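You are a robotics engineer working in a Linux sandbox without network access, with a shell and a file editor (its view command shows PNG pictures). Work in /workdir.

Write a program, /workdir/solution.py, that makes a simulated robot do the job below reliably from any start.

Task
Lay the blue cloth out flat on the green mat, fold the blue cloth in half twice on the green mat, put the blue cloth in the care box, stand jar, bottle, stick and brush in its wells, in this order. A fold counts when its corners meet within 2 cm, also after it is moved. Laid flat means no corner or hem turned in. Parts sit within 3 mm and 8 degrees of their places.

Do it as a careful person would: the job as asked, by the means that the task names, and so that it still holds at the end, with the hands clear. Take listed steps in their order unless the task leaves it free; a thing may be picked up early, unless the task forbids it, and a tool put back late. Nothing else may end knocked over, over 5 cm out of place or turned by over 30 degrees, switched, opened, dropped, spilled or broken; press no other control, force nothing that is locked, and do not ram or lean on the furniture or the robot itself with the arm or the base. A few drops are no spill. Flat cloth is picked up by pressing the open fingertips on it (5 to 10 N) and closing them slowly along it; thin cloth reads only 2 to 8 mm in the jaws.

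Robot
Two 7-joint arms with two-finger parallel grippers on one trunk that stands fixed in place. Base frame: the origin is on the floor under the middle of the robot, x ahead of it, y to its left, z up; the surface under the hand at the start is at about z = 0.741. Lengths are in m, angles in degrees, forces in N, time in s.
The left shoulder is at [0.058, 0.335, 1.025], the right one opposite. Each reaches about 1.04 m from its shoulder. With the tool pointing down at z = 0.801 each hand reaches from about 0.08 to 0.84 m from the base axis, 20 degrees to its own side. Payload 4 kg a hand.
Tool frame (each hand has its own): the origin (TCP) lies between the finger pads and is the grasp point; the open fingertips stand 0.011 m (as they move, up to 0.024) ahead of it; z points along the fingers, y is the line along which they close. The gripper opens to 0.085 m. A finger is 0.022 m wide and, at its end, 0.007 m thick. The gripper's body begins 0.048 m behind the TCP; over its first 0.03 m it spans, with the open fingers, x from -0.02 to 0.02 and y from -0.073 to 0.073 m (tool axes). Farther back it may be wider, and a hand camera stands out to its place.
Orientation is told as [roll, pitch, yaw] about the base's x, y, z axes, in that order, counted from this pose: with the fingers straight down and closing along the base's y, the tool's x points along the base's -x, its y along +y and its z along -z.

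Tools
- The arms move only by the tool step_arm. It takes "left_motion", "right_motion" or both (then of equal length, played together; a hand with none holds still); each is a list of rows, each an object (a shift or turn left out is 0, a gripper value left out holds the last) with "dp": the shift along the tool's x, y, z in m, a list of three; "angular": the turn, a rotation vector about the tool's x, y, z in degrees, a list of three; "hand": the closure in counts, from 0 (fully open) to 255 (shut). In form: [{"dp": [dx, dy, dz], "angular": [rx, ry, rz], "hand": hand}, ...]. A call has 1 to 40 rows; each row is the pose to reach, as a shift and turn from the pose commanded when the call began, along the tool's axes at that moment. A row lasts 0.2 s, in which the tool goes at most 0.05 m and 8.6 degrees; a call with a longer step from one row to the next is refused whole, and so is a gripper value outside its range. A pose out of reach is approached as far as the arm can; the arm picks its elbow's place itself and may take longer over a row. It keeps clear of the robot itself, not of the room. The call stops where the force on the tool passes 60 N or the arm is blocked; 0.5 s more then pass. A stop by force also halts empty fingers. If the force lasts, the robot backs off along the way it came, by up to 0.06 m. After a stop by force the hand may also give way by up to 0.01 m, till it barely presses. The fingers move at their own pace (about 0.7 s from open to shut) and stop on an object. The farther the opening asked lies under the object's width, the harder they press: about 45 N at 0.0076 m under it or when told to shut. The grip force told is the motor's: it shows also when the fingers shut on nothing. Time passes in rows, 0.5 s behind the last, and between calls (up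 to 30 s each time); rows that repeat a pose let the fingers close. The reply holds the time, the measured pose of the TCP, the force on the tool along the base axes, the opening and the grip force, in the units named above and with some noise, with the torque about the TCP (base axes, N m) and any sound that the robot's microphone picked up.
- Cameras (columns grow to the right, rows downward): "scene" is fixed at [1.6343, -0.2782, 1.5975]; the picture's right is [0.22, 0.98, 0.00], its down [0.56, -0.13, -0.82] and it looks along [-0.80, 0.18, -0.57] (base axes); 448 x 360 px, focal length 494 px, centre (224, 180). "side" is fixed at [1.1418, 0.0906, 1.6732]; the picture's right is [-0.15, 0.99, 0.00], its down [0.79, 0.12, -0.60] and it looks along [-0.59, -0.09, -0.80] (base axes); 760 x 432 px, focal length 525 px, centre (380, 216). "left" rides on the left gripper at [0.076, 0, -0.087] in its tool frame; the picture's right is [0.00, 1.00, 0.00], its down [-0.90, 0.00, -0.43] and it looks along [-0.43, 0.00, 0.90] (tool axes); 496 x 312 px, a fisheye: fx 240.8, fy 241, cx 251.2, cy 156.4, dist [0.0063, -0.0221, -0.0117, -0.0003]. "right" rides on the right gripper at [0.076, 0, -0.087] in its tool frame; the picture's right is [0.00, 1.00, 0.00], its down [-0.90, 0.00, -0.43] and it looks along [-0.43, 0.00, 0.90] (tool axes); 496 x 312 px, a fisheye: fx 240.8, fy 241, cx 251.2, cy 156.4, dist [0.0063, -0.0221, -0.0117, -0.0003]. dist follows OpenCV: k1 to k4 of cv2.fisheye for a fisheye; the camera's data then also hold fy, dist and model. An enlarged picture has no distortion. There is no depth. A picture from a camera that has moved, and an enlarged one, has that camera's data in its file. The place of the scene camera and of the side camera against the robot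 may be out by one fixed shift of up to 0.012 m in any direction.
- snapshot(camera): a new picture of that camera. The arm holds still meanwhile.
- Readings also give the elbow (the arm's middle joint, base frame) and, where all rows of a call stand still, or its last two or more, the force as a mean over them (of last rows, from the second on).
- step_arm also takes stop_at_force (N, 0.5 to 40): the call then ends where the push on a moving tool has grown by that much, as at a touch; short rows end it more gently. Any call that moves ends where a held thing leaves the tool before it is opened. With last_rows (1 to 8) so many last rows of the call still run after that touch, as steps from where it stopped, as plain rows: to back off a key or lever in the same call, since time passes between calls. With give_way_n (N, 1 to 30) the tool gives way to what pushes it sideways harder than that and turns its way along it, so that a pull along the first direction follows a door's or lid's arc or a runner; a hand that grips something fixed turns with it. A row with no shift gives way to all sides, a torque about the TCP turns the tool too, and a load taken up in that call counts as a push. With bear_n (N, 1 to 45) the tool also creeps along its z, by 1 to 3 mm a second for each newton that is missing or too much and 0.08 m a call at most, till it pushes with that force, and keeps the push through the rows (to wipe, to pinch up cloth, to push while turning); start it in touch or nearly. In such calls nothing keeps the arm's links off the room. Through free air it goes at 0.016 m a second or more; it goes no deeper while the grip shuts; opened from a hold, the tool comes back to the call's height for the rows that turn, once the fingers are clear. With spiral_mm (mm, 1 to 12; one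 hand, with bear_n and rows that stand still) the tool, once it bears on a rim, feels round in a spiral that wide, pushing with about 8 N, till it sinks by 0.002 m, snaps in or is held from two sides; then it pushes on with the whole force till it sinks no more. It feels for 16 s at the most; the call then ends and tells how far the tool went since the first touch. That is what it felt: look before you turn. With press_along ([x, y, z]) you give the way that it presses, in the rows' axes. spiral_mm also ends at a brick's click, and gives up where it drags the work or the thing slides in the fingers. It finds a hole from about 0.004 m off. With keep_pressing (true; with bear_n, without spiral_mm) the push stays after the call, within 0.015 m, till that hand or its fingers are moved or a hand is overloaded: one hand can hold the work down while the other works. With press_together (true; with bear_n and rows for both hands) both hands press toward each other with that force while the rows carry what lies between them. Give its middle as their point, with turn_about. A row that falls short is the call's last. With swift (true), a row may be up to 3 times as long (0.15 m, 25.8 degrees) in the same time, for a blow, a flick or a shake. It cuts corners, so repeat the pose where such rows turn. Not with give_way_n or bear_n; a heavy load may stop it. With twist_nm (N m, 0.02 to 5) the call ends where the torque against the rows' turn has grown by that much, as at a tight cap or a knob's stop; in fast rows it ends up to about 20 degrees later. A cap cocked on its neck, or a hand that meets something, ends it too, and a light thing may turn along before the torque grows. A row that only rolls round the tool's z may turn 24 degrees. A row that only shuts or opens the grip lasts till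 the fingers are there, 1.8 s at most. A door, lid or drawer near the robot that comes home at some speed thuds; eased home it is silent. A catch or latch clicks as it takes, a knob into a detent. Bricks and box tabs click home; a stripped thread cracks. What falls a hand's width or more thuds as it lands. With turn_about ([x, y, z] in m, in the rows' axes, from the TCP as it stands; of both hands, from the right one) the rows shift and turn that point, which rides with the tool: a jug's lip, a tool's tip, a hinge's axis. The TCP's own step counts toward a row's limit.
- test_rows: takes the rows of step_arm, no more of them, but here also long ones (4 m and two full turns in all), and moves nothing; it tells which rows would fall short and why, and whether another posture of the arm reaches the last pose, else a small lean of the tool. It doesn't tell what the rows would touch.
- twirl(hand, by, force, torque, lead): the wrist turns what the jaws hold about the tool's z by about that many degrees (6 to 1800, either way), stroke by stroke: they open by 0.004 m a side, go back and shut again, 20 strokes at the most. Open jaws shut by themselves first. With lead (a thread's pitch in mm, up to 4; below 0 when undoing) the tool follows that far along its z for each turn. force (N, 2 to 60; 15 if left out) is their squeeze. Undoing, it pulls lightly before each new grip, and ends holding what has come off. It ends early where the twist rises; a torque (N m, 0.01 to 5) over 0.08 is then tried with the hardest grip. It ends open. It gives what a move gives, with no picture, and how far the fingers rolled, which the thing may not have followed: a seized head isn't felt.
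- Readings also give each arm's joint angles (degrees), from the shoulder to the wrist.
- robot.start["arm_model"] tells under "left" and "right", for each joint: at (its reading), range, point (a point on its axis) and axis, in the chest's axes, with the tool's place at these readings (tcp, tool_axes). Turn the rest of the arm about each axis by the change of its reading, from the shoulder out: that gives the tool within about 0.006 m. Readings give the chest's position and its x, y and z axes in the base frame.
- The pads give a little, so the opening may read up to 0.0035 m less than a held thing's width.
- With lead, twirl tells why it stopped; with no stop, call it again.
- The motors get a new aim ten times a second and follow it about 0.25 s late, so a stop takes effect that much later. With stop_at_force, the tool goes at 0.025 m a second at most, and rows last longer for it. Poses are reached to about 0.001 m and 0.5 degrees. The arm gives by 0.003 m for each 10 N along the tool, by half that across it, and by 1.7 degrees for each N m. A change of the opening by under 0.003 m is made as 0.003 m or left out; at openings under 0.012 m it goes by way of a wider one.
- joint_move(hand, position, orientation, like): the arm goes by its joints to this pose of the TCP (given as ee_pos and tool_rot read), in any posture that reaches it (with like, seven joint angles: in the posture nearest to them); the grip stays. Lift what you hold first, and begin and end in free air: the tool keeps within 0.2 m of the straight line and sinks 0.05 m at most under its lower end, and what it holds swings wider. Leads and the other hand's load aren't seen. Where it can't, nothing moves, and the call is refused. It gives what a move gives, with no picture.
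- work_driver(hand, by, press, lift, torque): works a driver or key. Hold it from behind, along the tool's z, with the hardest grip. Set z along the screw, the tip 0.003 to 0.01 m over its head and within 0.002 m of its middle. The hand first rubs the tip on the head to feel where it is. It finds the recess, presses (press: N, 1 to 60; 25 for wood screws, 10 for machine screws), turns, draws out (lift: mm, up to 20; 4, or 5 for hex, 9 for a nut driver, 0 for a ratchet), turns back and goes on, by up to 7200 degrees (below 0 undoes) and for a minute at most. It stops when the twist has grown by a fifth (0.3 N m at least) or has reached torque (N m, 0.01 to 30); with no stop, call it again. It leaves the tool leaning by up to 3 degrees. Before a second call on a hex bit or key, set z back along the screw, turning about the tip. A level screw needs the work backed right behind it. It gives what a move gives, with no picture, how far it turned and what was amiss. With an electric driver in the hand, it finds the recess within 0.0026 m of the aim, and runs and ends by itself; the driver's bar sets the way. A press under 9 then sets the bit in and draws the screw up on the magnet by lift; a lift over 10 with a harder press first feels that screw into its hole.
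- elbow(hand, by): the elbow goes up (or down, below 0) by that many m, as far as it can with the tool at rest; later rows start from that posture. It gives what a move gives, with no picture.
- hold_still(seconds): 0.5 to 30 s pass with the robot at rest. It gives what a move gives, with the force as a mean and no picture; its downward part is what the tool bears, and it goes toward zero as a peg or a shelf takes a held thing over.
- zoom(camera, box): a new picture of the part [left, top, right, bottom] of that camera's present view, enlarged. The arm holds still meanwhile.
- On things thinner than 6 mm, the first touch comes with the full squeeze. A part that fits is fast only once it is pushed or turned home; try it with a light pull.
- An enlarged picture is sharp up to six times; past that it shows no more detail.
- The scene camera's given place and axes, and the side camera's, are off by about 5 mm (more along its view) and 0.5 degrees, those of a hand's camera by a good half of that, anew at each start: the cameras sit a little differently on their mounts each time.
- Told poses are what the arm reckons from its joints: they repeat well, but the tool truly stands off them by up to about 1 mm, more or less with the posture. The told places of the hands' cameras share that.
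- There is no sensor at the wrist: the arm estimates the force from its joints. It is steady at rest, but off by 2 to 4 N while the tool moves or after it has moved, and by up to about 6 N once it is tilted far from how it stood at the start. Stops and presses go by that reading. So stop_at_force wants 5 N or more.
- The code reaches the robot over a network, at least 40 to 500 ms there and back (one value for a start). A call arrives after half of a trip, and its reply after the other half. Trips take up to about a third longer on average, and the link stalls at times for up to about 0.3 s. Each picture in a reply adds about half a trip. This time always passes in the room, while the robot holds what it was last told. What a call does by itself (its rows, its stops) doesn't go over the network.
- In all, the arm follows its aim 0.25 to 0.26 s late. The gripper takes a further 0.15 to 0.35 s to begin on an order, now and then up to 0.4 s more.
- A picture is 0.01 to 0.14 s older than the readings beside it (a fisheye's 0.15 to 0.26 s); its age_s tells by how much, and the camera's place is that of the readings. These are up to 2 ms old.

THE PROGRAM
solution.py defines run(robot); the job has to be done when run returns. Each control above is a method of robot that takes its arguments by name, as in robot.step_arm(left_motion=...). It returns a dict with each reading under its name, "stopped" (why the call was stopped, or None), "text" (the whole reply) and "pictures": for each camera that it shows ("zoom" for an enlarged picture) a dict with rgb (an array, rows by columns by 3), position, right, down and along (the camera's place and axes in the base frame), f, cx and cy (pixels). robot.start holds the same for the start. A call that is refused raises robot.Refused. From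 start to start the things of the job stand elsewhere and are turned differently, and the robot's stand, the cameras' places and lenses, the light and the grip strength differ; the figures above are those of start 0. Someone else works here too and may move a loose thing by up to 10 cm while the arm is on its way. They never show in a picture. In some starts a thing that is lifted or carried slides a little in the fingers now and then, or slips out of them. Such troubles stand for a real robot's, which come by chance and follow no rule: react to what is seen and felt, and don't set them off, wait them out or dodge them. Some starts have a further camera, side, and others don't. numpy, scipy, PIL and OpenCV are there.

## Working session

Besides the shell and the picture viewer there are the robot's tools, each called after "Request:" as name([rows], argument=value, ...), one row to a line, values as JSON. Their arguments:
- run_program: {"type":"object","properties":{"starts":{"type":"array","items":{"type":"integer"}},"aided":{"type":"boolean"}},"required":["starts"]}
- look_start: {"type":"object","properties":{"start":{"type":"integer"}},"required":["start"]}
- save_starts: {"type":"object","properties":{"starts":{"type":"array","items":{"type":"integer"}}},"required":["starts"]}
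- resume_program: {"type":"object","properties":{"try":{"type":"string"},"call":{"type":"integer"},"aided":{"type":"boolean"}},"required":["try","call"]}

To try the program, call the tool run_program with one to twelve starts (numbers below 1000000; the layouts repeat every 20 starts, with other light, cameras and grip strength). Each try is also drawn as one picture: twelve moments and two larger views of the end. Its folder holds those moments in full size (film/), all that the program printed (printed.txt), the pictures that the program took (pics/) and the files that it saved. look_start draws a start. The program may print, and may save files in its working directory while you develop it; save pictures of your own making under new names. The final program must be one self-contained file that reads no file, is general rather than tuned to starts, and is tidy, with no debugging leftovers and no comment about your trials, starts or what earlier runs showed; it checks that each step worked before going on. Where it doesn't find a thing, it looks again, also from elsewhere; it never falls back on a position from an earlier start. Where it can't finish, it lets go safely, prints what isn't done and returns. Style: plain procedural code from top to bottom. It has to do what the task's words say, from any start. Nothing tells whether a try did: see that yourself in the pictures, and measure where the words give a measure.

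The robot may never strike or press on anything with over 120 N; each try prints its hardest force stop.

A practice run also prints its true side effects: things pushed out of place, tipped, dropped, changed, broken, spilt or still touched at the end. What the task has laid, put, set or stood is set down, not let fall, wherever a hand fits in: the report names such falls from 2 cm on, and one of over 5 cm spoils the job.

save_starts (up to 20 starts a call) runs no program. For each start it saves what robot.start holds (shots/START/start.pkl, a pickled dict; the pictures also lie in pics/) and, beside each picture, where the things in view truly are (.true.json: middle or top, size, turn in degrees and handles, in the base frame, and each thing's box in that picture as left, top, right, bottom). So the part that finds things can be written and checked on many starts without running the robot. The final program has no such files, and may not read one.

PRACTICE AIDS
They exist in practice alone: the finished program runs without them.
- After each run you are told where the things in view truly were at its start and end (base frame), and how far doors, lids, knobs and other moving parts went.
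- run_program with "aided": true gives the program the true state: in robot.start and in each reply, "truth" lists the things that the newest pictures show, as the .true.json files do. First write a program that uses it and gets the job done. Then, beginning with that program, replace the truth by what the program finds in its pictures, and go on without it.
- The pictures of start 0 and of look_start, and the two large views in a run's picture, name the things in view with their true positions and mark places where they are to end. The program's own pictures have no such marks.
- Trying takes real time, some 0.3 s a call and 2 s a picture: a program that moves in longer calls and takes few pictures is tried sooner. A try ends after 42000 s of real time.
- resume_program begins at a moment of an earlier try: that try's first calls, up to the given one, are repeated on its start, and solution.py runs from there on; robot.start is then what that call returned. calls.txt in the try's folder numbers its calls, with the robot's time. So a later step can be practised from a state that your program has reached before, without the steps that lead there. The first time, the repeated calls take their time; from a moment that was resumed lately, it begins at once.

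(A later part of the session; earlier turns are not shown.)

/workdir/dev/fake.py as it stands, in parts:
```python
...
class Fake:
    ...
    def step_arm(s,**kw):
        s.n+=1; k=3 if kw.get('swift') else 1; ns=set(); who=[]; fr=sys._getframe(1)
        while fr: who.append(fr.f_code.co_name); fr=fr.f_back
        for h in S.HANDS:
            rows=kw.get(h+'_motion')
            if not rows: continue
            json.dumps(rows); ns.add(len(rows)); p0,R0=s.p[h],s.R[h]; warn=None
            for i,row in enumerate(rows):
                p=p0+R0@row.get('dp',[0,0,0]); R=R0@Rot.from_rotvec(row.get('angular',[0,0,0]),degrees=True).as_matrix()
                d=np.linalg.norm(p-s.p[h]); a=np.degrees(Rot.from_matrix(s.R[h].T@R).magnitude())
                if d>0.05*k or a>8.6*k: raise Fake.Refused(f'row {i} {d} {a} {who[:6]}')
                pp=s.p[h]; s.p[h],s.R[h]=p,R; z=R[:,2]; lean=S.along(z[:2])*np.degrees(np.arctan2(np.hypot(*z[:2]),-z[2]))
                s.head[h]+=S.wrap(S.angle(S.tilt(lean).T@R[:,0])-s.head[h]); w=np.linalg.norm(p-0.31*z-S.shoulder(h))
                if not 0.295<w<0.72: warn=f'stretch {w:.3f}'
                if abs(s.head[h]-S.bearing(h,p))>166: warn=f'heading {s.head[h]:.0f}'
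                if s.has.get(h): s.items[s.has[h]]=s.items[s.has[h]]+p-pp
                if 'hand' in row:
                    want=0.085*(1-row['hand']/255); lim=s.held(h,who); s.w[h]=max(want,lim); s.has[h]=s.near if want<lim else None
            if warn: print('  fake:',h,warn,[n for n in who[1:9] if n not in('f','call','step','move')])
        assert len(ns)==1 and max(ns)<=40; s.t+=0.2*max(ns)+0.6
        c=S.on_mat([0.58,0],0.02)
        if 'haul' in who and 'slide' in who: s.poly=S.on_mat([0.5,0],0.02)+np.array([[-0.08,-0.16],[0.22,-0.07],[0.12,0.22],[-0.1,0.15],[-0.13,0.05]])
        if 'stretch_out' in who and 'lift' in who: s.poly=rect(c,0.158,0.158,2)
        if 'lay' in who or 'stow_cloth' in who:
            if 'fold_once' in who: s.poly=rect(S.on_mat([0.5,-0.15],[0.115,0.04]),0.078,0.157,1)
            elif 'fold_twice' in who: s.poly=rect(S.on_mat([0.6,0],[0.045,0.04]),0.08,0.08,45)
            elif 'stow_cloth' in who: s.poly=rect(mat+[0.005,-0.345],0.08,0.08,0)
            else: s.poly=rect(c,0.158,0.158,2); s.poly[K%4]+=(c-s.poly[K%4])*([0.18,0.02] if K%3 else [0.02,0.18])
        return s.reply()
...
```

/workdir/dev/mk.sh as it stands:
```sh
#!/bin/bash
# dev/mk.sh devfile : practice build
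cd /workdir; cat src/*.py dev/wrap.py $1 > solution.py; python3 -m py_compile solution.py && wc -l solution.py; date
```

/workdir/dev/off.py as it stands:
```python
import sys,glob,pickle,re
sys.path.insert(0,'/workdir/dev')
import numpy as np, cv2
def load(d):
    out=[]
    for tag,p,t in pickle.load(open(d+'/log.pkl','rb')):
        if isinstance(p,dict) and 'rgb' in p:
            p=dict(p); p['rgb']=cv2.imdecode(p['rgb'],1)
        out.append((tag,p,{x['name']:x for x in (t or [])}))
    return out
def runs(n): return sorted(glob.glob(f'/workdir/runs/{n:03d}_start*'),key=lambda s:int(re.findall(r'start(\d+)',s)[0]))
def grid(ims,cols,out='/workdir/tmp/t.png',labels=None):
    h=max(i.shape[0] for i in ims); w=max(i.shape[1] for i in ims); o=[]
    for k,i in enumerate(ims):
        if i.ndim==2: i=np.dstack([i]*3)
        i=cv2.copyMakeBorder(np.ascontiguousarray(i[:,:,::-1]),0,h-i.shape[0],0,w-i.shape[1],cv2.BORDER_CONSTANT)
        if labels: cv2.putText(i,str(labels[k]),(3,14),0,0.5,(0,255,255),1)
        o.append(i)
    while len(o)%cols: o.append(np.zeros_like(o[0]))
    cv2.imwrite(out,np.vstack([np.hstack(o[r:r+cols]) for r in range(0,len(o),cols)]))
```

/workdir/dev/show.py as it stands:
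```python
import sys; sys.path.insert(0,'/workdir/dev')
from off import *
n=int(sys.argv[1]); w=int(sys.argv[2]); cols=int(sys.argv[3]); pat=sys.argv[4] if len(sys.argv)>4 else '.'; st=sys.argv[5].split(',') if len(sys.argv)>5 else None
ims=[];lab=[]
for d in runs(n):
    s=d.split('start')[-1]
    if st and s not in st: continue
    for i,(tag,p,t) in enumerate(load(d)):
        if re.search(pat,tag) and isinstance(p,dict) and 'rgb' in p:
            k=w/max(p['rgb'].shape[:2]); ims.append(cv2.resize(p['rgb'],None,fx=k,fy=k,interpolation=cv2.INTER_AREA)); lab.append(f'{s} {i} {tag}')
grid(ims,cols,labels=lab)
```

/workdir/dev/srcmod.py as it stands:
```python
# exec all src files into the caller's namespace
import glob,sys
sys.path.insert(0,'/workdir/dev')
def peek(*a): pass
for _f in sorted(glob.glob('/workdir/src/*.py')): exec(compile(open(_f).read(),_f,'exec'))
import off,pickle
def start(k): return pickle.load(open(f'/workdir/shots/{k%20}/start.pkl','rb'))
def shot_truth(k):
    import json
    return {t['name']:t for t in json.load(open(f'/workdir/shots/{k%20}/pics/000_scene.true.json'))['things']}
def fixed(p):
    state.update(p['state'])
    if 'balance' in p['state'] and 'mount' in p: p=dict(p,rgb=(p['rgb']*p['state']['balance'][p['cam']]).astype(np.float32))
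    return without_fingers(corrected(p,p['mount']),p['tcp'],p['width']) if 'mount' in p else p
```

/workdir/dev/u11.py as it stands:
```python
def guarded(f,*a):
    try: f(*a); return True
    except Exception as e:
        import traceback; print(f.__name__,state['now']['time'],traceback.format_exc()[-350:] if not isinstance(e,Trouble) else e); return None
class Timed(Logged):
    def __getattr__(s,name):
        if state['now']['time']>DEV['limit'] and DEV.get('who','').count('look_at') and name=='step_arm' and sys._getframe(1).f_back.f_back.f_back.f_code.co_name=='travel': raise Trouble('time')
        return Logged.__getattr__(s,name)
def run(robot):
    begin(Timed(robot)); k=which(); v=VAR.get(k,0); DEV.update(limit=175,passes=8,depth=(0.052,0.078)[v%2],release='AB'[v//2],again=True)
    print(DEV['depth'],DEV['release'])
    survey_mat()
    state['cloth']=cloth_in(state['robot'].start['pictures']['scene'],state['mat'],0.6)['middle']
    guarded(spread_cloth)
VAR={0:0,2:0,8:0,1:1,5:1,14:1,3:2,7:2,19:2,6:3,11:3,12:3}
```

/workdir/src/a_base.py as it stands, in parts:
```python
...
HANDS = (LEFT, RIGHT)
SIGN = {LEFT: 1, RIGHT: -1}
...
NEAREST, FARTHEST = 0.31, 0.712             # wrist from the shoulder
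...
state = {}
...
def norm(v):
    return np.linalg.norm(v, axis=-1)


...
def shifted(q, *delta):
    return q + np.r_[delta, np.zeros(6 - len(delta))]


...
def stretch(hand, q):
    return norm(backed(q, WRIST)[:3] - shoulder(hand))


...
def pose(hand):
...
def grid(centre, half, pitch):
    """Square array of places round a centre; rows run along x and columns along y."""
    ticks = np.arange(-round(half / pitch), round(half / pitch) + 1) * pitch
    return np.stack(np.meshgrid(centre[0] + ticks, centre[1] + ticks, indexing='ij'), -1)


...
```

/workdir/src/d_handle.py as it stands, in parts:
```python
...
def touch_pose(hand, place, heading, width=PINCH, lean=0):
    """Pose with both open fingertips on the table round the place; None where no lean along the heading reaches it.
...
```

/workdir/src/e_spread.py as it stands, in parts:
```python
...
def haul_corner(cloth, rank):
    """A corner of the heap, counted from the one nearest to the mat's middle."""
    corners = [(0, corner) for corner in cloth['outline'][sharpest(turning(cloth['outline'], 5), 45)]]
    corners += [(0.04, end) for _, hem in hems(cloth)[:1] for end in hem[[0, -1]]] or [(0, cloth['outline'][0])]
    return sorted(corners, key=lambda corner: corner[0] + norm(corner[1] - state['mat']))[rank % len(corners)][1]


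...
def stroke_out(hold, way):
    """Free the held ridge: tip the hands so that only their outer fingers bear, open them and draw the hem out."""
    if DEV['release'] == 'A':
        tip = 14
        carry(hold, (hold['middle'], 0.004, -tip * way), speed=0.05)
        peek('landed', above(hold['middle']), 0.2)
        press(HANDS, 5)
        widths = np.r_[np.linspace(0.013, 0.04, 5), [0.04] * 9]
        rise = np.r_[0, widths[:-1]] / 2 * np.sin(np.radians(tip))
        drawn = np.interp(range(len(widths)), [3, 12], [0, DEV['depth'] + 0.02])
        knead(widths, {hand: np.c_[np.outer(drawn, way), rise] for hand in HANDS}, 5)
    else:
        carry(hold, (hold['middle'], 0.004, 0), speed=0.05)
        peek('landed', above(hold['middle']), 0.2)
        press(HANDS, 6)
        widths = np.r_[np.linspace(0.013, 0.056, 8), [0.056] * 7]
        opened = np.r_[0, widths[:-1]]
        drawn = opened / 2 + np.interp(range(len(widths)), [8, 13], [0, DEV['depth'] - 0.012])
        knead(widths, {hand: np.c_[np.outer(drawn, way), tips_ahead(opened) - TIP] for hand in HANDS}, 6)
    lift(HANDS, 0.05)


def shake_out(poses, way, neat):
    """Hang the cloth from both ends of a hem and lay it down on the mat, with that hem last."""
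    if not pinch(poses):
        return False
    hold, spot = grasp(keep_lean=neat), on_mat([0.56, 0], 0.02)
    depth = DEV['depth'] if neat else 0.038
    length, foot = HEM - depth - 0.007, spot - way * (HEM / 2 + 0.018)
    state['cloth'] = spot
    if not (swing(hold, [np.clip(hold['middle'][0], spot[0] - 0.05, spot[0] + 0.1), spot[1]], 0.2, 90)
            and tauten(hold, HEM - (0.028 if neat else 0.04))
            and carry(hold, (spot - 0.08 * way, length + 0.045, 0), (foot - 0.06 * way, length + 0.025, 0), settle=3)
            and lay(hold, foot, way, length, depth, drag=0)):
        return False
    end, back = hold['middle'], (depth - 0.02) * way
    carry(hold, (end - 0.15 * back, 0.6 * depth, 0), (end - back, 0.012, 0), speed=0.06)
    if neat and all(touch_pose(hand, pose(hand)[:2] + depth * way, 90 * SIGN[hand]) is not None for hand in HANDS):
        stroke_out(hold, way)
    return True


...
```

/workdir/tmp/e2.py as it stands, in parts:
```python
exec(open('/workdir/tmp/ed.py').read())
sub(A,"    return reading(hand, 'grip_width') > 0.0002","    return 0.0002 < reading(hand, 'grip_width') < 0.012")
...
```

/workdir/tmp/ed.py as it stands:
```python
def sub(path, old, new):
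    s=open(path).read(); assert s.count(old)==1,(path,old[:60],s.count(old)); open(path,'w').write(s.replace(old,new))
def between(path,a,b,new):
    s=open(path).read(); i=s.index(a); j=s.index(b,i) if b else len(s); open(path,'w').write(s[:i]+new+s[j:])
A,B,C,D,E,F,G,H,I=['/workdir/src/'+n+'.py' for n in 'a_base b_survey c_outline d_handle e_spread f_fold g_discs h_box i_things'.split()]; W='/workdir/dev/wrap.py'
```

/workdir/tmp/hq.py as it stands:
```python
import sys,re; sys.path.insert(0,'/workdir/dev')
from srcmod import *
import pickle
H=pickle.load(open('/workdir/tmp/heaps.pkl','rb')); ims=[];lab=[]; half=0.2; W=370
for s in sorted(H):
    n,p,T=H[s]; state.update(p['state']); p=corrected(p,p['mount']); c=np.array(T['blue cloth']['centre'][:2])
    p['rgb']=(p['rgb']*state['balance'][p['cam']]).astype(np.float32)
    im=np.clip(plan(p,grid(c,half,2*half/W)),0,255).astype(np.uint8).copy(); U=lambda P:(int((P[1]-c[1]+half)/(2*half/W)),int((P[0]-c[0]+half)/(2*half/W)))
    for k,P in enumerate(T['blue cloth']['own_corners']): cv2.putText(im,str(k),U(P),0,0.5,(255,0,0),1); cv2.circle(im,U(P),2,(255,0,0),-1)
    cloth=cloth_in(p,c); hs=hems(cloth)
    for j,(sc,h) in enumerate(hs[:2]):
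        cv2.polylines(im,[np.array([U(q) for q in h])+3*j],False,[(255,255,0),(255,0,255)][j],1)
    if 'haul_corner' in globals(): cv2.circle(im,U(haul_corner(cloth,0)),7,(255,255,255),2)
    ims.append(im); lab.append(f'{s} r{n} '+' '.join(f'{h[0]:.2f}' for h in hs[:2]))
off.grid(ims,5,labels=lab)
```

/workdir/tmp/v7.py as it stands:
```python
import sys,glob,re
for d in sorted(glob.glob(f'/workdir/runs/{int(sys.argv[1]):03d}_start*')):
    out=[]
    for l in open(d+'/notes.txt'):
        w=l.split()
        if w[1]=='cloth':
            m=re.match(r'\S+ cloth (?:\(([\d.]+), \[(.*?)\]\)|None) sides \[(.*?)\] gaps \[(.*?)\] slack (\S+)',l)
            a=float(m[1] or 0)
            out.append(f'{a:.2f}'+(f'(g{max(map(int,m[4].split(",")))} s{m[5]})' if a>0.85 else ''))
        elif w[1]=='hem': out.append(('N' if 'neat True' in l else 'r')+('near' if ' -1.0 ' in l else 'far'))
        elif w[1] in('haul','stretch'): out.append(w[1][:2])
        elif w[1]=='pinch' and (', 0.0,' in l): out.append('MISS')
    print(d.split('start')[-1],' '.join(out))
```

```bash
cd /workdir; sed -i "s/if 'haul' in who and 'slide' in who: s.poly=.*/if 'haul' in who and 'bear' in who: s.poly=S.on_mat([0.5,0],0.02)+np.array([[-0.15,-0.15],[0.17,-0.14],[0.15,0.17],[-0.1,0.15],[-0.13,0.05]])/; s/'stretch_out' in who and 'lift' in who/'spread_fingers' in who and 'lift' in who/" dev/fake.py; bash dev/mk.sh dev/u11.py; for k in 0 1 19 6; do python3 dev/fake.py $k 2>&1 | tail -8; done; tail -12 tmp/notes.txt | cut -c1-150
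python3 - <<'E'
s=open('/workdir/tmp/hq.py').read().replace("p['rgb']=(p['rgb']*state['balance'][p['cam']]).astype(np.float32)","raw=p['rgb']; rgb=(raw*state['balance'][p['cam']]).astype(np.float32); cl=(raw[...,2]>245)&(raw[...,0]<240); rgb[cl,2]=np.maximum(rgb[cl,2],1.25*rgb[cl,1]); p['rgb']=rgb").replace("off.grid(ims,5,labels=lab)","")
s=s.replace("    ims.append(im)","    print(s,[int(1000*norm(haul_corner(cloth,0)-np.array(P[:2]))) for P in T['blue cloth']['own_corners']][3],end='; ')\n    ims.append(im)")
exec(s)
E
```

```text
1727 solution.py
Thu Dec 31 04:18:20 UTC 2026
  fake: left stretch 0.733 ['lift', 'stroke_out', 'shake_out', 'spread_cloth', 'guarded']
  fake: right stretch 0.733 ['lift', 'stroke_out', 'shake_out', 'spread_cloth', 'guarded']
  fake: left stretch 0.759 ['bear', 'knead', 'stroke_out', 'shake_out', 'spread_cloth', 'guarded']
  fake: right stretch 0.759 ['bear', 'knead', 'stroke_out', 'shake_out', 'spread_cloth', 'guarded']
  fake: left stretch 0.733 ['lift', 'stroke_out', 'shake_out', 'spread_cloth', 'guarded']
  fake: right stretch 0.733 ['lift', 'stroke_out', 'shake_out', 'spread_cloth', 'guarded']
spread_cloth 194.2 time
calls 90 time 194
  fake: left stretch 0.723 ['lift', 'stroke_out', 'shake_out', 'spread_cloth', 'guarded']
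  fake: right stretch 0.725 ['lift', 'stroke_out', 'shake_out', 'spread_cloth', 'guarded']
  fake: left stretch 0.725 ['bear', 'knead', 'stroke_out', 'shake_out', 'spread_cloth', 'guarded']
  fake: right stretch 0.741 ['bear', 'knead', 'stroke_out', 'shake_out', 'spread_cloth', 'guarded']
  fake: left stretch 0.722 ['lift', 'stroke_out', 'shake_out', 'spread_cloth', 'guarded']
  fake: right stretch 0.723 ['lift', 'stroke_out', 'shake_out', 'spread_cloth', 'guarded']
spread_cloth 207.1 time
calls 97 time 207
0.052 B
  fake: left heading -174 ['travel', 'survey_mat', 'run', '<module>']
  fake: left stretch 0.723 ['bear', 'knead', 'stroke_out', 'shake_out', 'spread_cloth', 'guarded']
  fake: left stretch 0.721 ['lift', 'stroke_out', 'shake_out', 'spread_cloth', 'guarded']
  fake: left stretch 0.729 ['bear', 'knead', 'spread_fingers', 'smooth', 'spread_cloth', 'guarded']
  fake: left stretch 0.726 ['lift', 'spread_fingers', 'smooth', 'spread_cloth', 'guarded']
spread_cloth 181.0 time
calls 86 time 181
0.078 B
spread_cloth 192.7 time
calls 90 time 193
127.1 threads [3.0, -3.0, -1.0, -1.0, 0.0, 2.0, 4.0]
127.1 hem [0.4975, 0.0517] [0.5083, -0.2276] -1.0 neat True 0
135.1 pinch ('l', 0.003, 30.0) ('r', 0.003, 30.0)
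137.7 taut 0.0025 0.2795 [0, 0, 0] 0.003 0.003
159.1 cloth (0.27, [101, 282, 106, 184, 59, 221]) sides [287, 313, 316, 317] gaps [3, 3, 3, 4] slack 31
159.1 threads [3.0, -3.0, -1.0, -1.0, 0.0, 2.0, 4.0]
159.1 hem [0.6505, 0.0437] [0.663, -0.2227] 1.0 neat True 0
167.1 pinch ('l', 0.003, 30.0) ('r', 0.003, 30.0)
170.9 taut 0.0153 0.282 [0, 0, 0] 0.003 0.003
192.7 cloth (0.27, [101, 282, 106, 184, 59, 221]) sides [287, 313, 316, 317] gaps [3, 3, 3, 4] slack 31
192.7 threads [3.0, -3.0, -1.0, -1.0, 0.0, 2.0, 4.0]
192.7 hem [0.4975, 0.0517] [0.5083, -0.2276] -1.0 neat True 0
0 2; 1 3; 2 2; 3 0; 4 1; 5 3; 6 4; 7 3; 8 0; 9 1; 10 4; 11 3; 12 3; 13 2; 14 14; 15 3; 16 20; 17 2; 18 3; 19 0; 
```

```bash
cd /workdir; cat > tmp/e.py <<'E'
exec(open('/workdir/tmp/ed.py').read())
sub(E,"all(touch_pose(hand, pose(hand)[:2] + depth * way, 90 * SIGN[hand]) is not None for hand in HANDS)","all(stretch(hand, shifted(pose(hand), *((depth + 0.015) * way))) < FARTHEST + 0.01 for hand in HANDS)")
sub(E,"if DEV['release'] == 'A':","if DEV['release'] == 'A' and way[0] < 0:")
E
python3 tmp/e.py; bash dev/mk.sh dev/u11.py; for k in 0 1 19 6; do python3 dev/fake.py $k 2>&1 | tail -4; done
```

```text
1727 solution.py
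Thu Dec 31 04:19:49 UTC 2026
0.052 A
spread_cloth 193.6 time
calls 90 time 194
0.078 A
spread_cloth 206.7 time
calls 97 time 207
  fake: left stretch 0.729 ['bear', 'knead', 'spread_fingers', 'smooth', 'spread_cloth', 'guarded']
  fake: left stretch 0.726 ['lift', 'spread_fingers', 'smooth', 'spread_cloth', 'guarded']
spread_cloth 175.6 time
calls 84 time 176
0.078 B
spread_cloth 192.7 time
calls 90 time 193
```

Request:
run_program(starts=[20,22,28,21,25,34,23,27,39,26,31,32], aided=true)

```text
start 20: the program ran to its end; ended at 181 s after 81 calls; force stops 0; side effects: none; picture: runs/037_start20/film.png
truly, at the start (base frame, m): blue cloth middle [0.78, 0.292, 0.759], its own corners [[0.661, 0.288, 0.741], [0.763, 0.268, 0.741], [0.91, 0.366, 0.741], [0.758, 0.218, 0.741]], 27% lying open; green mat top [0.61, 0.0, 0.741], turned -90.0 degrees; care box top [0.615, -0.345, 0.746], turned -90.0 degrees; polish jar middle [0.505, 0.228, 0.764], turned 25.0 degrees; dip bottle middle [0.521, 0.35, 0.777], turned 100.0 degrees; rouge stick middle [0.405, 0.465, 0.769], turned -119.0 degrees; dusting brush middle [0.518, 0.285, 0.777], turned -69.0 degrees; walnut care box middle [0.58, -0.345, 0.755], turned -90.0 degrees
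truly, at the end (base frame, m): blue cloth middle [0.657, 0.096, 0.752], its own corners [[0.465, 0.144, 0.746], [0.727, 0.092, 0.793], [0.666, -0.003, 0.742], [0.746, 0.086, 0.785]], 32% lying open; green mat top [0.61, 0.0, 0.741], turned -90.0 degrees; care box top [0.615, -0.345, 0.746], turned -90.0 degrees; polish jar middle [0.505, 0.228, 0.764], turned 25.0 degrees; dip bottle middle [0.521, 0.35, 0.777], turned 100.0 degrees; rouge stick middle [0.405, 0.465, 0.769], turned -119.0 degrees; dusting brush middle [0.518, 0.285, 0.777], turned -69.0 degrees
0.052 B
  ! 150.6 pinch/lift stopped in row 2 (right hand): the held thing left the tool; the comma 
spread_cloth 180.1 time

start 22: the program ran to its end; ended at 188 s after 89 calls; force stops 0; side effects: none; picture: runs/037_start22/film.png
truly, at the start (base frame, m): blue cloth middle [0.689, 0.198, 0.759], its own corners [[0.575, 0.231, 0.741], [0.663, 0.201, 0.74], [0.843, 0.229, 0.741], [0.653, 0.122, 0.741]], 28% lying open; green mat top [0.56, -0.1, 0.741], turned -90.0 degrees; care box top [0.565, -0.445, 0.746], turned -90.0 degrees; polish jar middle [0.515, 0.188, 0.763], turned 91.0 degrees; dip bottle middle [0.401, 0.339, 0.777], turned 24.0 degrees; rouge stick middle [0.5, 0.245, 0.769], turned 130.0 degrees; dusting brush middle [0.446, 0.227, 0.777], turned -143.0 degrees
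truly, at the end (base frame, m): blue cloth middle [0.553, -0.083, 0.743], its own corners [[0.395, 0.072, 0.742], [0.708, 0.068, 0.746], [0.704, -0.246, 0.742], [0.391, -0.228, 0.745]], 96% lying open; green mat top [0.56, -0.1, 0.741], turned -90.0 degrees; care box top [0.565, -0.445, 0.746], turned -90.0 degrees; polish jar middle [0.515, 0.188, 0.763], turned 91.0 degrees; dip bottle middle [0.401, 0.339, 0.777], turned 24.0 degrees; rouge stick middle [0.5, 0.245, 0.769], turned 130.0 degrees; dusting brush middle [0.446, 0.227, 0.777], turned -143.0 degrees
0.052 A
spread_cloth 187.3 time

start 28: the program ran to its end; ended at 183 s after 91 calls; force stops 0; side effects: none; picture: runs/037_start28/film.png
truly, at the start (base frame, m): blue cloth middle [0.659, 0.123, 0.759], its own corners [[0.548, 0.148, 0.741], [0.644, 0.109, 0.741], [0.791, 0.177, 0.741], [0.623, 0.043, 0.742]], 29% lying open; green mat top [0.51, -0.15, 0.741], turned -90.0 degrees; care box top [0.515, -0.495, 0.746], turned -90.0 degrees; polish jar middle [0.332, 0.242, 0.763], turned 135.0 degrees; dip bottle middle [0.407, 0.249, 0.777], turned -65.0 degrees; rouge stick middle [0.376, 0.109, 0.769], turned 44.0 degrees; dusting brush middle [0.351, 0.154, 0.777], turned -10.0 degrees; walnut care box middle [0.48, -0.495, 0.755], turned -90.0 degrees
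truly, at the end (base frame, m): blue cloth middle [0.507, -0.125, 0.744], its own corners [[0.372, 0.028, 0.749], [0.641, 0.037, 0.743], [0.667, -0.278, 0.742], [0.354, -0.264, 0.742]], 92% lying open; green mat top [0.51, -0.15, 0.741], turned -90.0 degrees; care box top [0.515, -0.495, 0.746], turned -90.0 degrees; polish jar middle [0.332, 0.242, 0.763], turned 135.0 degrees; dip bottle middle [0.407, 0.249, 0.777], turned -65.0 degrees; rouge stick middle [0.376, 0.109, 0.769], turned 44.0 degrees; dusting brush middle [0.351, 0.154, 0.777], turned -10.0 degrees
0.052 A
spread_cloth 182.3 time

start 21: the program ran to its end; ended at 187 s after 93 calls; force stops 0; side effects: none; picture: runs/037_start21/film.png
truly, at the start (base frame, m): blue cloth middle [0.753, 0.34, 0.758], its own corners [[0.637, 0.357, 0.741], [0.737, 0.342, 0.741], [0.877, 0.406, 0.741], [0.726, 0.272, 0.741]], 26% lying open; green mat top [0.61, 0.05, 0.741], turned -90.0 degrees; care box top [0.615, -0.295, 0.746], turned -90.0 degrees; polish jar middle [0.519, 0.359, 0.763], turned 53.0 degrees; dip bottle middle [0.66, 0.492, 0.777], turned -113.0 degrees; rouge stick middle [0.456, 0.497, 0.769], turned 116.0 degrees; dusting brush middle [0.512, 0.42, 0.777], turned 12.0 degrees; walnut care box middle [0.58, -0.295, 0.755], turned -90.0 degrees
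truly, at the end (base frame, m): blue cloth middle [0.561, 0.031, 0.743], its own corners [[0.401, 0.183, 0.742], [0.701, 0.192, 0.742], [0.722, -0.122, 0.742], [0.41, -0.128, 0.744]], 97% lying open; green mat top [0.61, 0.05, 0.741], turned -90.0 degrees; care box top [0.615, -0.295, 0.746], turned -90.0 degrees; polish jar middle [0.519, 0.359, 0.763], turned 53.0 degrees; dip bottle middle [0.66, 0.492, 0.777], turned -113.0 degrees; rouge stick middle [0.456, 0.497, 0.769], turned 116.0 degrees; dusting brush middle [0.512, 0.42, 0.777], turned 12.0 degrees
0.052 A
  ! 164.3 spread_fingers/lift stopped in row 3 (left hand): the held thing left the tool; the comman 
spread_cloth 186.6 time

start 25: the program ran to its end; ended at 179 s after 88 calls; force stops 0; side effects: none; picture: runs/037_start25/film.png
truly, at the start (base frame, m): blue cloth middle [0.675, 0.167, 0.761], its own corners [[0.562, 0.206, 0.741], [0.654, 0.179, 0.74], [0.805, 0.167, 0.741], [0.639, 0.085, 0.742]], 28% lying open; green mat top [0.51, -0.1, 0.741], turned -90.0 degrees; care box top [0.515, -0.445, 0.746], turned -90.0 degrees; polish jar middle [0.404, 0.166, 0.763], turned -88.0 degrees; dip bottle middle [0.346, 0.23, 0.777], turned 8.0 degrees; rouge stick middle [0.535, 0.307, 0.769], turned 68.0 degrees; dusting brush middle [0.335, 0.286, 0.777], turned -109.0 degrees; walnut care box middle [0.48, -0.445, 0.755], turned -90.0 degrees
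truly, at the end (base frame, m): blue cloth middle [0.503, -0.081, 0.746], its own corners [[0.377, 0.071, 0.743], [0.637, 0.076, 0.742], [0.645, -0.239, 0.742], [0.385, -0.227, 0.748]], 81% lying open; green mat top [0.51, -0.1, 0.741], turned -90.0 degrees; care box top [0.515, -0.445, 0.746], turned -90.0 degrees; polish jar middle [0.404, 0.166, 0.763], turned -88.0 degrees; dip bottle middle [0.346, 0.23, 0.777], turned 8.0 degrees; rouge stick middle [0.535, 0.307, 0.769], turned 68.0 degrees; dusting brush middle [0.335, 0.286, 0.777], turned -109.0 degrees
0.052 A
  ! 76.1 stroke_out/lift stopped in row 4 (left hand): the held thing left the tool; the comman 
  ! 127.7 pinch/lift stopped in row 2 (right hand): the held thing left the tool; the comma 
  ! 172.6 stroke_out/lift stopped in row 4 (left hand): the held thing left the tool; the comman 
spread_cloth 178.4 time

start 34: the program ran to its end; ended at 180 s after 90 calls; force stops 0; side effects: none; picture: runs/037_start34/film.png
truly, at the start (base frame, m): blue cloth middle [0.784, 0.129, 0.759], its own corners [[0.684, 0.187, 0.741], [0.757, 0.134, 0.741], [0.944, 0.111, 0.741], [0.74, 0.118, 0.755]], 24% lying open; green mat top [0.66, -0.1, 0.741], turned -90.0 degrees; care box top [0.665, -0.445, 0.746], turned -90.0 degrees; polish jar middle [0.49, 0.242, 0.763], turned -56.0 degrees; dip bottle middle [0.589, 0.166, 0.777], turned 71.0 degrees; rouge stick middle [0.728, 0.282, 0.769], turned 176.0 degrees; dusting brush middle [0.498, 0.157, 0.777], turned 17.0 degrees; walnut care box middle [0.63, -0.445, 0.755], turned -90.0 degrees
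truly, at the end (base frame, m): blue cloth middle [0.597, -0.089, 0.744], its own corners [[0.443, 0.073, 0.742], [0.757, 0.057, 0.742], [0.737, -0.259, 0.742], [0.451, -0.196, 0.743]], 91% lying open; green mat top [0.66, -0.1, 0.741], turned -90.0 degrees; care box top [0.665, -0.445, 0.746], turned -90.0 degrees; polish jar middle [0.49, 0.242, 0.763], turned -56.0 degrees; dip bottle middle [0.589, 0.166, 0.777], turned 71.0 degrees; rouge stick middle [0.728, 0.282, 0.769], turned 176.0 degrees; dusting brush middle [0.498, 0.157, 0.777], turned 17.0 degrees
0.052 A
  ! 102.8 spread_fingers/lift stopped in row 3 (right hand): the held thing left the tool; the comma 
spread_cloth 180.2 time

start 23: the program ran to its end; ended at 185 s after 90 calls; force stops 0; side effects: none; picture: runs/037_start23/film.png
truly, at the start (base frame, m): blue cloth middle [0.662, 0.196, 0.76], its own corners [[0.535, 0.237, 0.743], [0.641, 0.211, 0.741], [0.783, 0.225, 0.741], [0.626, 0.105, 0.742]], 28% lying open; green mat top [0.56, -0.05, 0.741], turned -90.0 degrees; care box top [0.565, -0.395, 0.746], turned -90.0 degrees; polish jar middle [0.419, 0.383, 0.763], turned 174.0 degrees; dip bottle middle [0.533, 0.378, 0.777], turned 17.0 degrees; rouge stick middle [0.445, 0.229, 0.769], turned 25.0 degrees; dusting brush middle [0.377, 0.237, 0.777], turned -53.0 degrees; walnut care box middle [0.53, -0.395, 0.755], turned -90.0 degrees
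truly, at the end (base frame, m): blue cloth middle [0.585, -0.032, 0.744], its own corners [[0.42, 0.112, 0.742], [0.7, 0.125, 0.746], [0.732, -0.178, 0.742], [0.461, -0.201, 0.744]], 89% lying open; green mat top [0.56, -0.05, 0.741], turned -90.0 degrees; care box top [0.565, -0.395, 0.746], turned -90.0 degrees; polish jar middle [0.419, 0.383, 0.763], turned 174.0 degrees; dip bottle middle [0.533, 0.378, 0.777], turned 17.0 degrees; rouge stick middle [0.445, 0.229, 0.769], turned 25.0 degrees; dusting brush middle [0.377, 0.237, 0.777], turned -53.0 degrees
0.052 A
spread_cloth 184.8 time

start 27: the program ran to its end; ended at 196 s after 89 calls; force stops 0; side effects: none; picture: runs/037_start27/film.png
truly, at the start (base frame, m): blue cloth middle [0.707, 0.236, 0.76], its own corners [[0.593, 0.257, 0.741], [0.676, 0.227, 0.74], [0.841, 0.278, 0.741], [0.679, 0.177, 0.741]], 24% lying open; green mat top [0.61, -0.05, 0.741], turned -90.0 degrees; care box top [0.615, -0.395, 0.746], turned -90.0 degrees; polish jar middle [0.455, 0.283, 0.763], turned -108.0 degrees; dip bottle middle [0.606, 0.359, 0.777], turned -47.0 degrees; rouge stick middle [0.668, 0.375, 0.769], turned -21.0 degrees; dusting brush middle [0.575, 0.298, 0.777], turned 87.0 degrees; walnut care box middle [0.58, -0.395, 0.755], turned -90.0 degrees
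truly, at the end (base frame, m): blue cloth middle [0.573, -0.028, 0.744], its own corners [[0.441, 0.129, 0.744], [0.711, 0.132, 0.742], [0.73, -0.178, 0.742], [0.438, -0.183, 0.742]], 88% lying open; green mat top [0.61, -0.05, 0.741], turned -90.0 degrees; care box top [0.615, -0.395, 0.746], turned -90.0 degrees; polish jar middle [0.455, 0.283, 0.763], turned -108.0 degrees; dip bottle middle [0.606, 0.359, 0.777], turned -47.0 degrees; rouge stick middle [0.668, 0.375, 0.769], turned -21.0 degrees; dusting brush middle [0.575, 0.298, 0.777], turned 87.0 degrees
0.052 A
  ! 108.8 spread_fingers/lift stopped in row 4 (left hand): the held thing left the tool; the comman 
  ! 188.9 stroke_out/lift stopped in row 4 (left hand): the held thing left the tool; the comman 
spread_cloth 195.8 time

start 39: the program ran to its end; ended at 219 s after 100 calls; force stops 0; side effects: none; picture: runs/037_start39/film.png
truly, at the start (base frame, m): blue cloth middle [0.799, 0.238, 0.756], its own corners [[0.698, 0.295, 0.741], [0.78, 0.246, 0.741], [0.955, 0.207, 0.741], [0.766, 0.155, 0.743]], 25% lying open; green mat top [0.66, 0.0, 0.741], turned -90.0 degrees; care box top [0.665, -0.345, 0.746], turned -90.0 degrees; polish jar middle [0.554, 0.43, 0.763], turned -158.0 degrees; dip bottle middle [0.68, 0.409, 0.777], turned 107.0 degrees; rouge stick middle [0.649, 0.263, 0.769], turned 64.0 degrees; dusting brush middle [0.485, 0.46, 0.777], turned -1.0 degrees; walnut care box middle [0.63, -0.345, 0.755], turned -90.0 degrees
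truly, at the end (base frame, m): blue cloth middle [0.519, -0.024, 0.752], its own corners [[0.533, 0.133, 0.742], [0.49, -0.146, 0.768], [0.478, -0.179, 0.742], [0.667, 0.028, 0.742]], 37% lying open; green mat top [0.66, 0.0, 0.741], turned -90.0 degrees; care box top [0.665, -0.345, 0.746], turned -90.0 degrees; polish jar middle [0.554, 0.43, 0.763], turned -158.0 degrees; dip bottle middle [0.68, 0.409, 0.777], turned 107.0 degrees; rouge stick middle [0.649, 0.263, 0.769], turned 64.0 degrees; dusting brush middle [0.485, 0.46, 0.777], turned -1.0 degrees
0.052 A
  ! 97.4 pinch/lift stopped in row 2 (right hand): the held thing left the tool; the comma 
spread_cloth 218.9 time

start 26: the program ran to its end; ended at 176 s after 84 calls; force stops 0; side effects: none; picture: runs/037_start26/film.png
truly, at the start (base frame, m): blue cloth middle [0.674, 0.183, 0.755], its own corners [[0.549, 0.17, 0.743], [0.65, 0.178, 0.741], [0.818, 0.254, 0.741], [0.642, 0.12, 0.741]], 27% lying open; green mat top [0.56, -0.1, 0.741], turned -90.0 degrees; care box top [0.565, -0.445, 0.746], turned -90.0 degrees; polish jar middle [0.378, 0.197, 0.763], turned -167.0 degrees; dip bottle middle [0.388, 0.259, 0.777], turned -66.0 degrees; rouge stick middle [0.548, 0.151, 0.769], turned 75.0 degrees; dusting brush middle [0.593, 0.341, 0.777], turned 109.0 degrees; walnut care box middle [0.53, -0.445, 0.755], turned -90.0 degrees
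truly, at the end (base frame, m): blue cloth middle [0.534, -0.074, 0.744], its own corners [[0.406, 0.077, 0.742], [0.672, 0.084, 0.742], [0.687, -0.231, 0.742], [0.389, -0.21, 0.742]], 86% lying open; green mat top [0.56, -0.1, 0.741], turned -90.0 degrees; care box top [0.565, -0.445, 0.746], turned -90.0 degrees; polish jar middle [0.378, 0.197, 0.763], turned -167.0 degrees; dip bottle middle [0.388, 0.259, 0.777], turned -66.0 degrees; rouge stick middle [0.548, 0.151, 0.769], turned 75.0 degrees; dusting brush middle [0.593, 0.341, 0.777], turned 109.0 degrees
0.052 A
spread_cloth 175.6 time

start 31: the program ran to its end; ended at 187 s after 90 calls; force stops 0; side effects: none; picture: runs/037_start31/film.png
truly, at the start (base frame, m): blue cloth middle [0.699, 0.183, 0.76], its own corners [[0.586, 0.22, 0.741], [0.677, 0.184, 0.741], [0.845, 0.2, 0.741], [0.656, 0.139, 0.743]], 25% lying open; green mat top [0.56, -0.05, 0.741], turned -90.0 degrees; care box top [0.565, -0.395, 0.746], turned -90.0 degrees; polish jar middle [0.408, 0.33, 0.763], turned 129.0 degrees; dip bottle middle [0.427, 0.212, 0.777], turned 164.0 degrees; rouge stick middle [0.569, 0.233, 0.769], turned -92.0 degrees; dusting brush middle [0.404, 0.267, 0.777], turned 176.0 degrees; walnut care box middle [0.53, -0.395, 0.755], turned -90.0 degrees
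truly, at the end (base frame, m): blue cloth middle [0.528, -0.027, 0.744], its own corners [[0.381, 0.126, 0.742], [0.669, 0.132, 0.742], [0.687, -0.181, 0.742], [0.384, -0.179, 0.745]], 92% lying open; green mat top [0.56, -0.05, 0.741], turned -90.0 degrees; care box top [0.565, -0.395, 0.746], turned -90.0 degrees; polish jar middle [0.408, 0.33, 0.763], turned 129.0 degrees; dip bottle middle [0.427, 0.212, 0.777], turned 164.0 degrees; rouge stick middle [0.569, 0.233, 0.769], turned -92.0 degrees; dusting brush middle [0.404, 0.267, 0.777], turned 176.0 degrees
0.052 A
  ! 124.5 spread_fingers/lift stopped in row 4 (left hand): the held thing left the tool; the comman 
spread_cloth 187.1 time

start 32: the program ran to its end; ended at 191 s after 84 calls; force stops 0; side effects: none; picture: runs/037_start32/film.png
truly, at the start (base frame, m): blue cloth middle [0.713, 0.323, 0.759], its own corners [[0.598, 0.373, 0.741], [0.691, 0.337, 0.74], [0.861, 0.322, 0.741], [0.672, 0.295, 0.741]], 27% lying open; green mat top [0.61, 0.0, 0.741], turned -90.0 degrees; care box top [0.615, -0.345, 0.746], turned -90.0 degrees; polish jar middle [0.488, 0.265, 0.763], turned -58.0 degrees; dip bottle middle [0.478, 0.441, 0.777], turned 162.0 degrees; rouge stick middle [0.429, 0.347, 0.769], turned -129.0 degrees; dusting brush middle [0.505, 0.332, 0.777], turned -176.0 degrees
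truly, at the end (base frame, m): blue cloth middle [0.592, 0.001, 0.743], its own corners [[0.44, 0.158, 0.742], [0.744, 0.156, 0.748], [0.746, -0.157, 0.742], [0.439, -0.151, 0.744]], 98% lying open; green mat top [0.61, 0.0, 0.741], turned -90.0 degrees; care box top [0.615, -0.345, 0.746], turned -90.0 degrees; polish jar middle [0.488, 0.265, 0.763], turned -58.0 degrees; dip bottle middle [0.478, 0.441, 0.777], turned 162.0 degrees; rouge stick middle [0.429, 0.347, 0.769], turned -129.0 degrees; dusting brush middle [0.505, 0.332, 0.777], turned -176.0 degrees
0.052 A
spread_cloth 189.9 time
```

```bash
cd /workdir; python3 tmp/v7.py 37; python3 dev/plans.py 37 22,28,21,25,34,23 look_at_cloth 0.2 8
```

```text
20 0.27 ha 0.28 ha 0.81 Nfar 0.94(g8 s23) st 0.96(g8 s12) Nnear 0.32 ha
21 0.26 ha 0.81 Nfar 0.91(g6 s44) st 0.95(g6 s17) st 0.97(g5 s13) Nnear 0.86(g7 s48) st 0.96(g7 s19) st 0.97(g6 s13) Nfar
22 0.28 ha 0.80 Nfar 0.86(g5 s49) st 0.91(g5 s36) st 0.92(g6 s26) st 0.92(g4 s30) Nnear 0.91(g6 s36) st 0.96(g7 s16) Nfar
23 0.28 ha 0.78 Nfar 0.89(g6 s36) st 0.96(g6 s13) Nnear 0.93(g8 s32) st 0.97(g5 s16) Nfar 0.89(g11 s43) st
25 0.28 ha 0.78 Nfar 0.91(g8 s40) st 0.96(g7 s17) st 0.97(g8 s11) Nnear MISS 0.93(g8 s27) Nnear 0.81 st
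26 0.27 ha 0.77 Nfar 0.87(g9 s83) st 0.91(g6 s63) st 0.92(g6 s48) st 0.92(g6 s41) Nnear 0.86(g12 s52) st
27 0.24 ha 0.76 Nfar 0.87(g10 s81) st 0.91(g15 s81) st 0.91(g14 s80) st 0.91(g12 s70) Nnear 0.88(g6 s46) st
28 0.29 ha 0.79 Nfar 0.77 st 0.85 st 0.87(g16 s76) st 0.85 Nnear 0.88(g17 s39) st 0.92(g13 s35) st
31 0.25 ha 0.79 Nfar 0.81 st 0.87(g9 s61) st 0.88(g11 s51) st 0.88(g11 s48) Nnear 0.84 st 0.92(g5 s28) st
32 0.27 ha 0.80 Nfar 0.88(g5 s50) st 0.93(g8 s49) st 0.93(g7 s40) st 0.93(g7 s42) Nnear 0.98(g5 s19) st
34 0.24 ha 0.64 Nfar 0.75 st 0.86(g6 s44) st 0.89(g5 s41) st 0.91(g5 s36) Nnear 0.83 st 0.91(g13 s77) st
39 0.25 ha 0.86(g10 s92) rfar 0.91(g22 s36) Nnear 0.35 ha 0.45 Nnear 0.36 ha 0.37 Nnear
```

View /workdir/tmp/t.png

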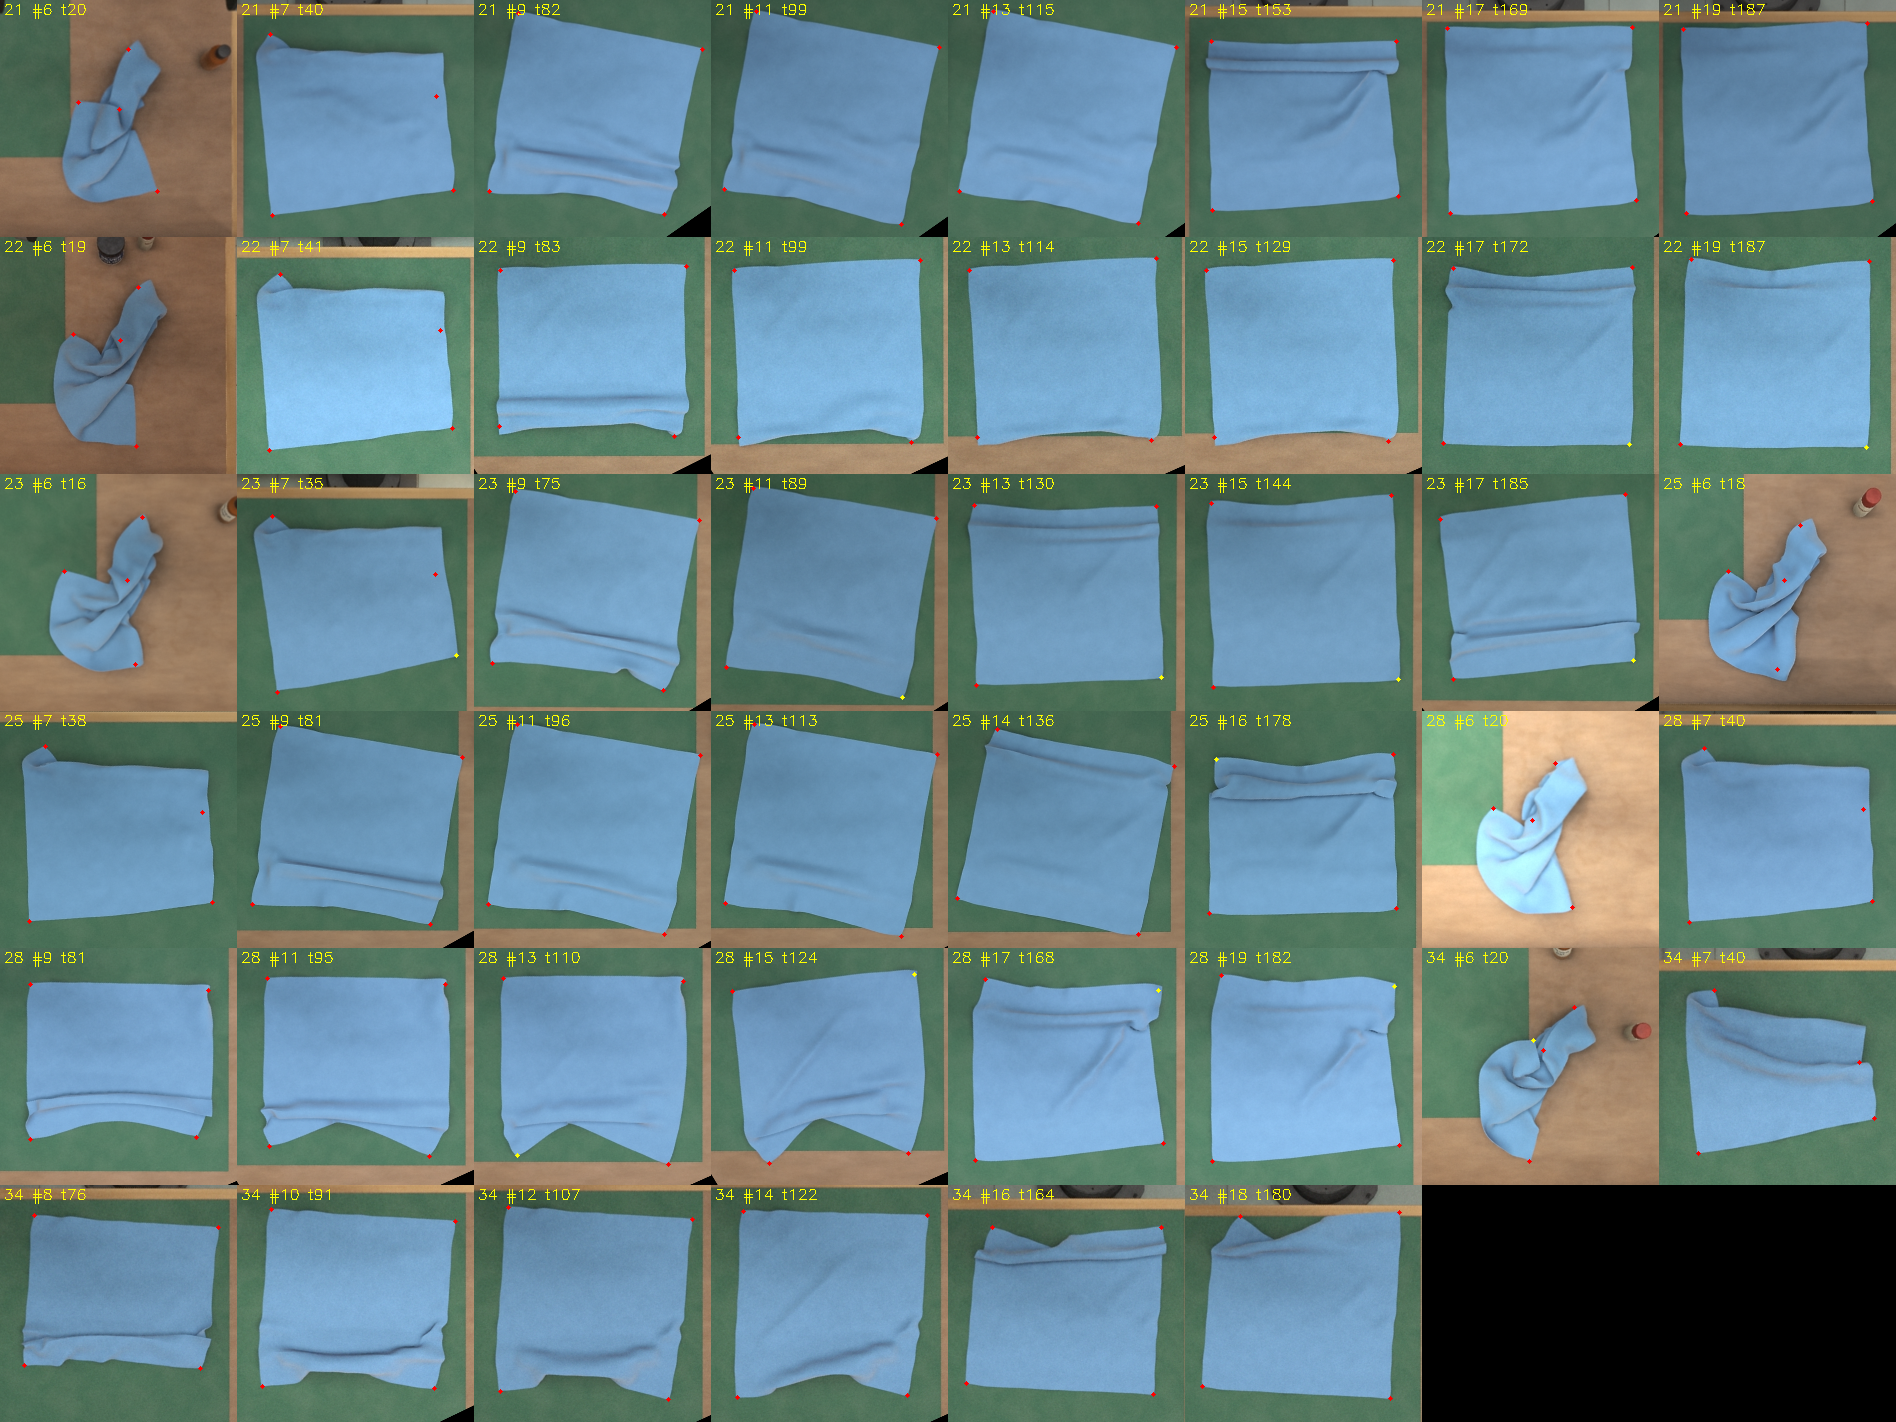

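```bash
cd /workdir; python3 dev/plans.py 37 20,26,27,31,32,39 look_at_cloth 0.2 8; cp tmp/t.png tmp/t1.png; python3 dev/show.py 37 380 5 landed 22,28,21,25,23,27,31,32; grep -h taut runs/037_start2[1258]/notes.txt
```

```text
58.3 taut -0.004 0.2857 [-0.7, -2.3, -1.7] 0.0019 0.0015
129.5 taut -0.0096 0.2912 [0.0, 0.6, -2.5] 0.0019 0.0019
59.5 taut -0.0057 0.2881 [-0.7, 0.8, -0.3] 0.0023 0.0023
147.6 taut -0.0066 0.2901 [-1.0, -0.2, 0.8] 0.0023 0.002
58.5 taut -0.001 0.2838 [1.0, -1.9, -3.3] 0.0025 0.0015
153.6 taut -0.0034 0.2861 [0.8, -2.3, -2.3] 0.002 0.002
58.9 taut -0.0015 0.2824 [-1.1, -0.7, -0.2] 0.002 0.002
142.6 taut -0.0041 0.2864 [0.1, -1.3, 0.0] 0.002 0.002
```

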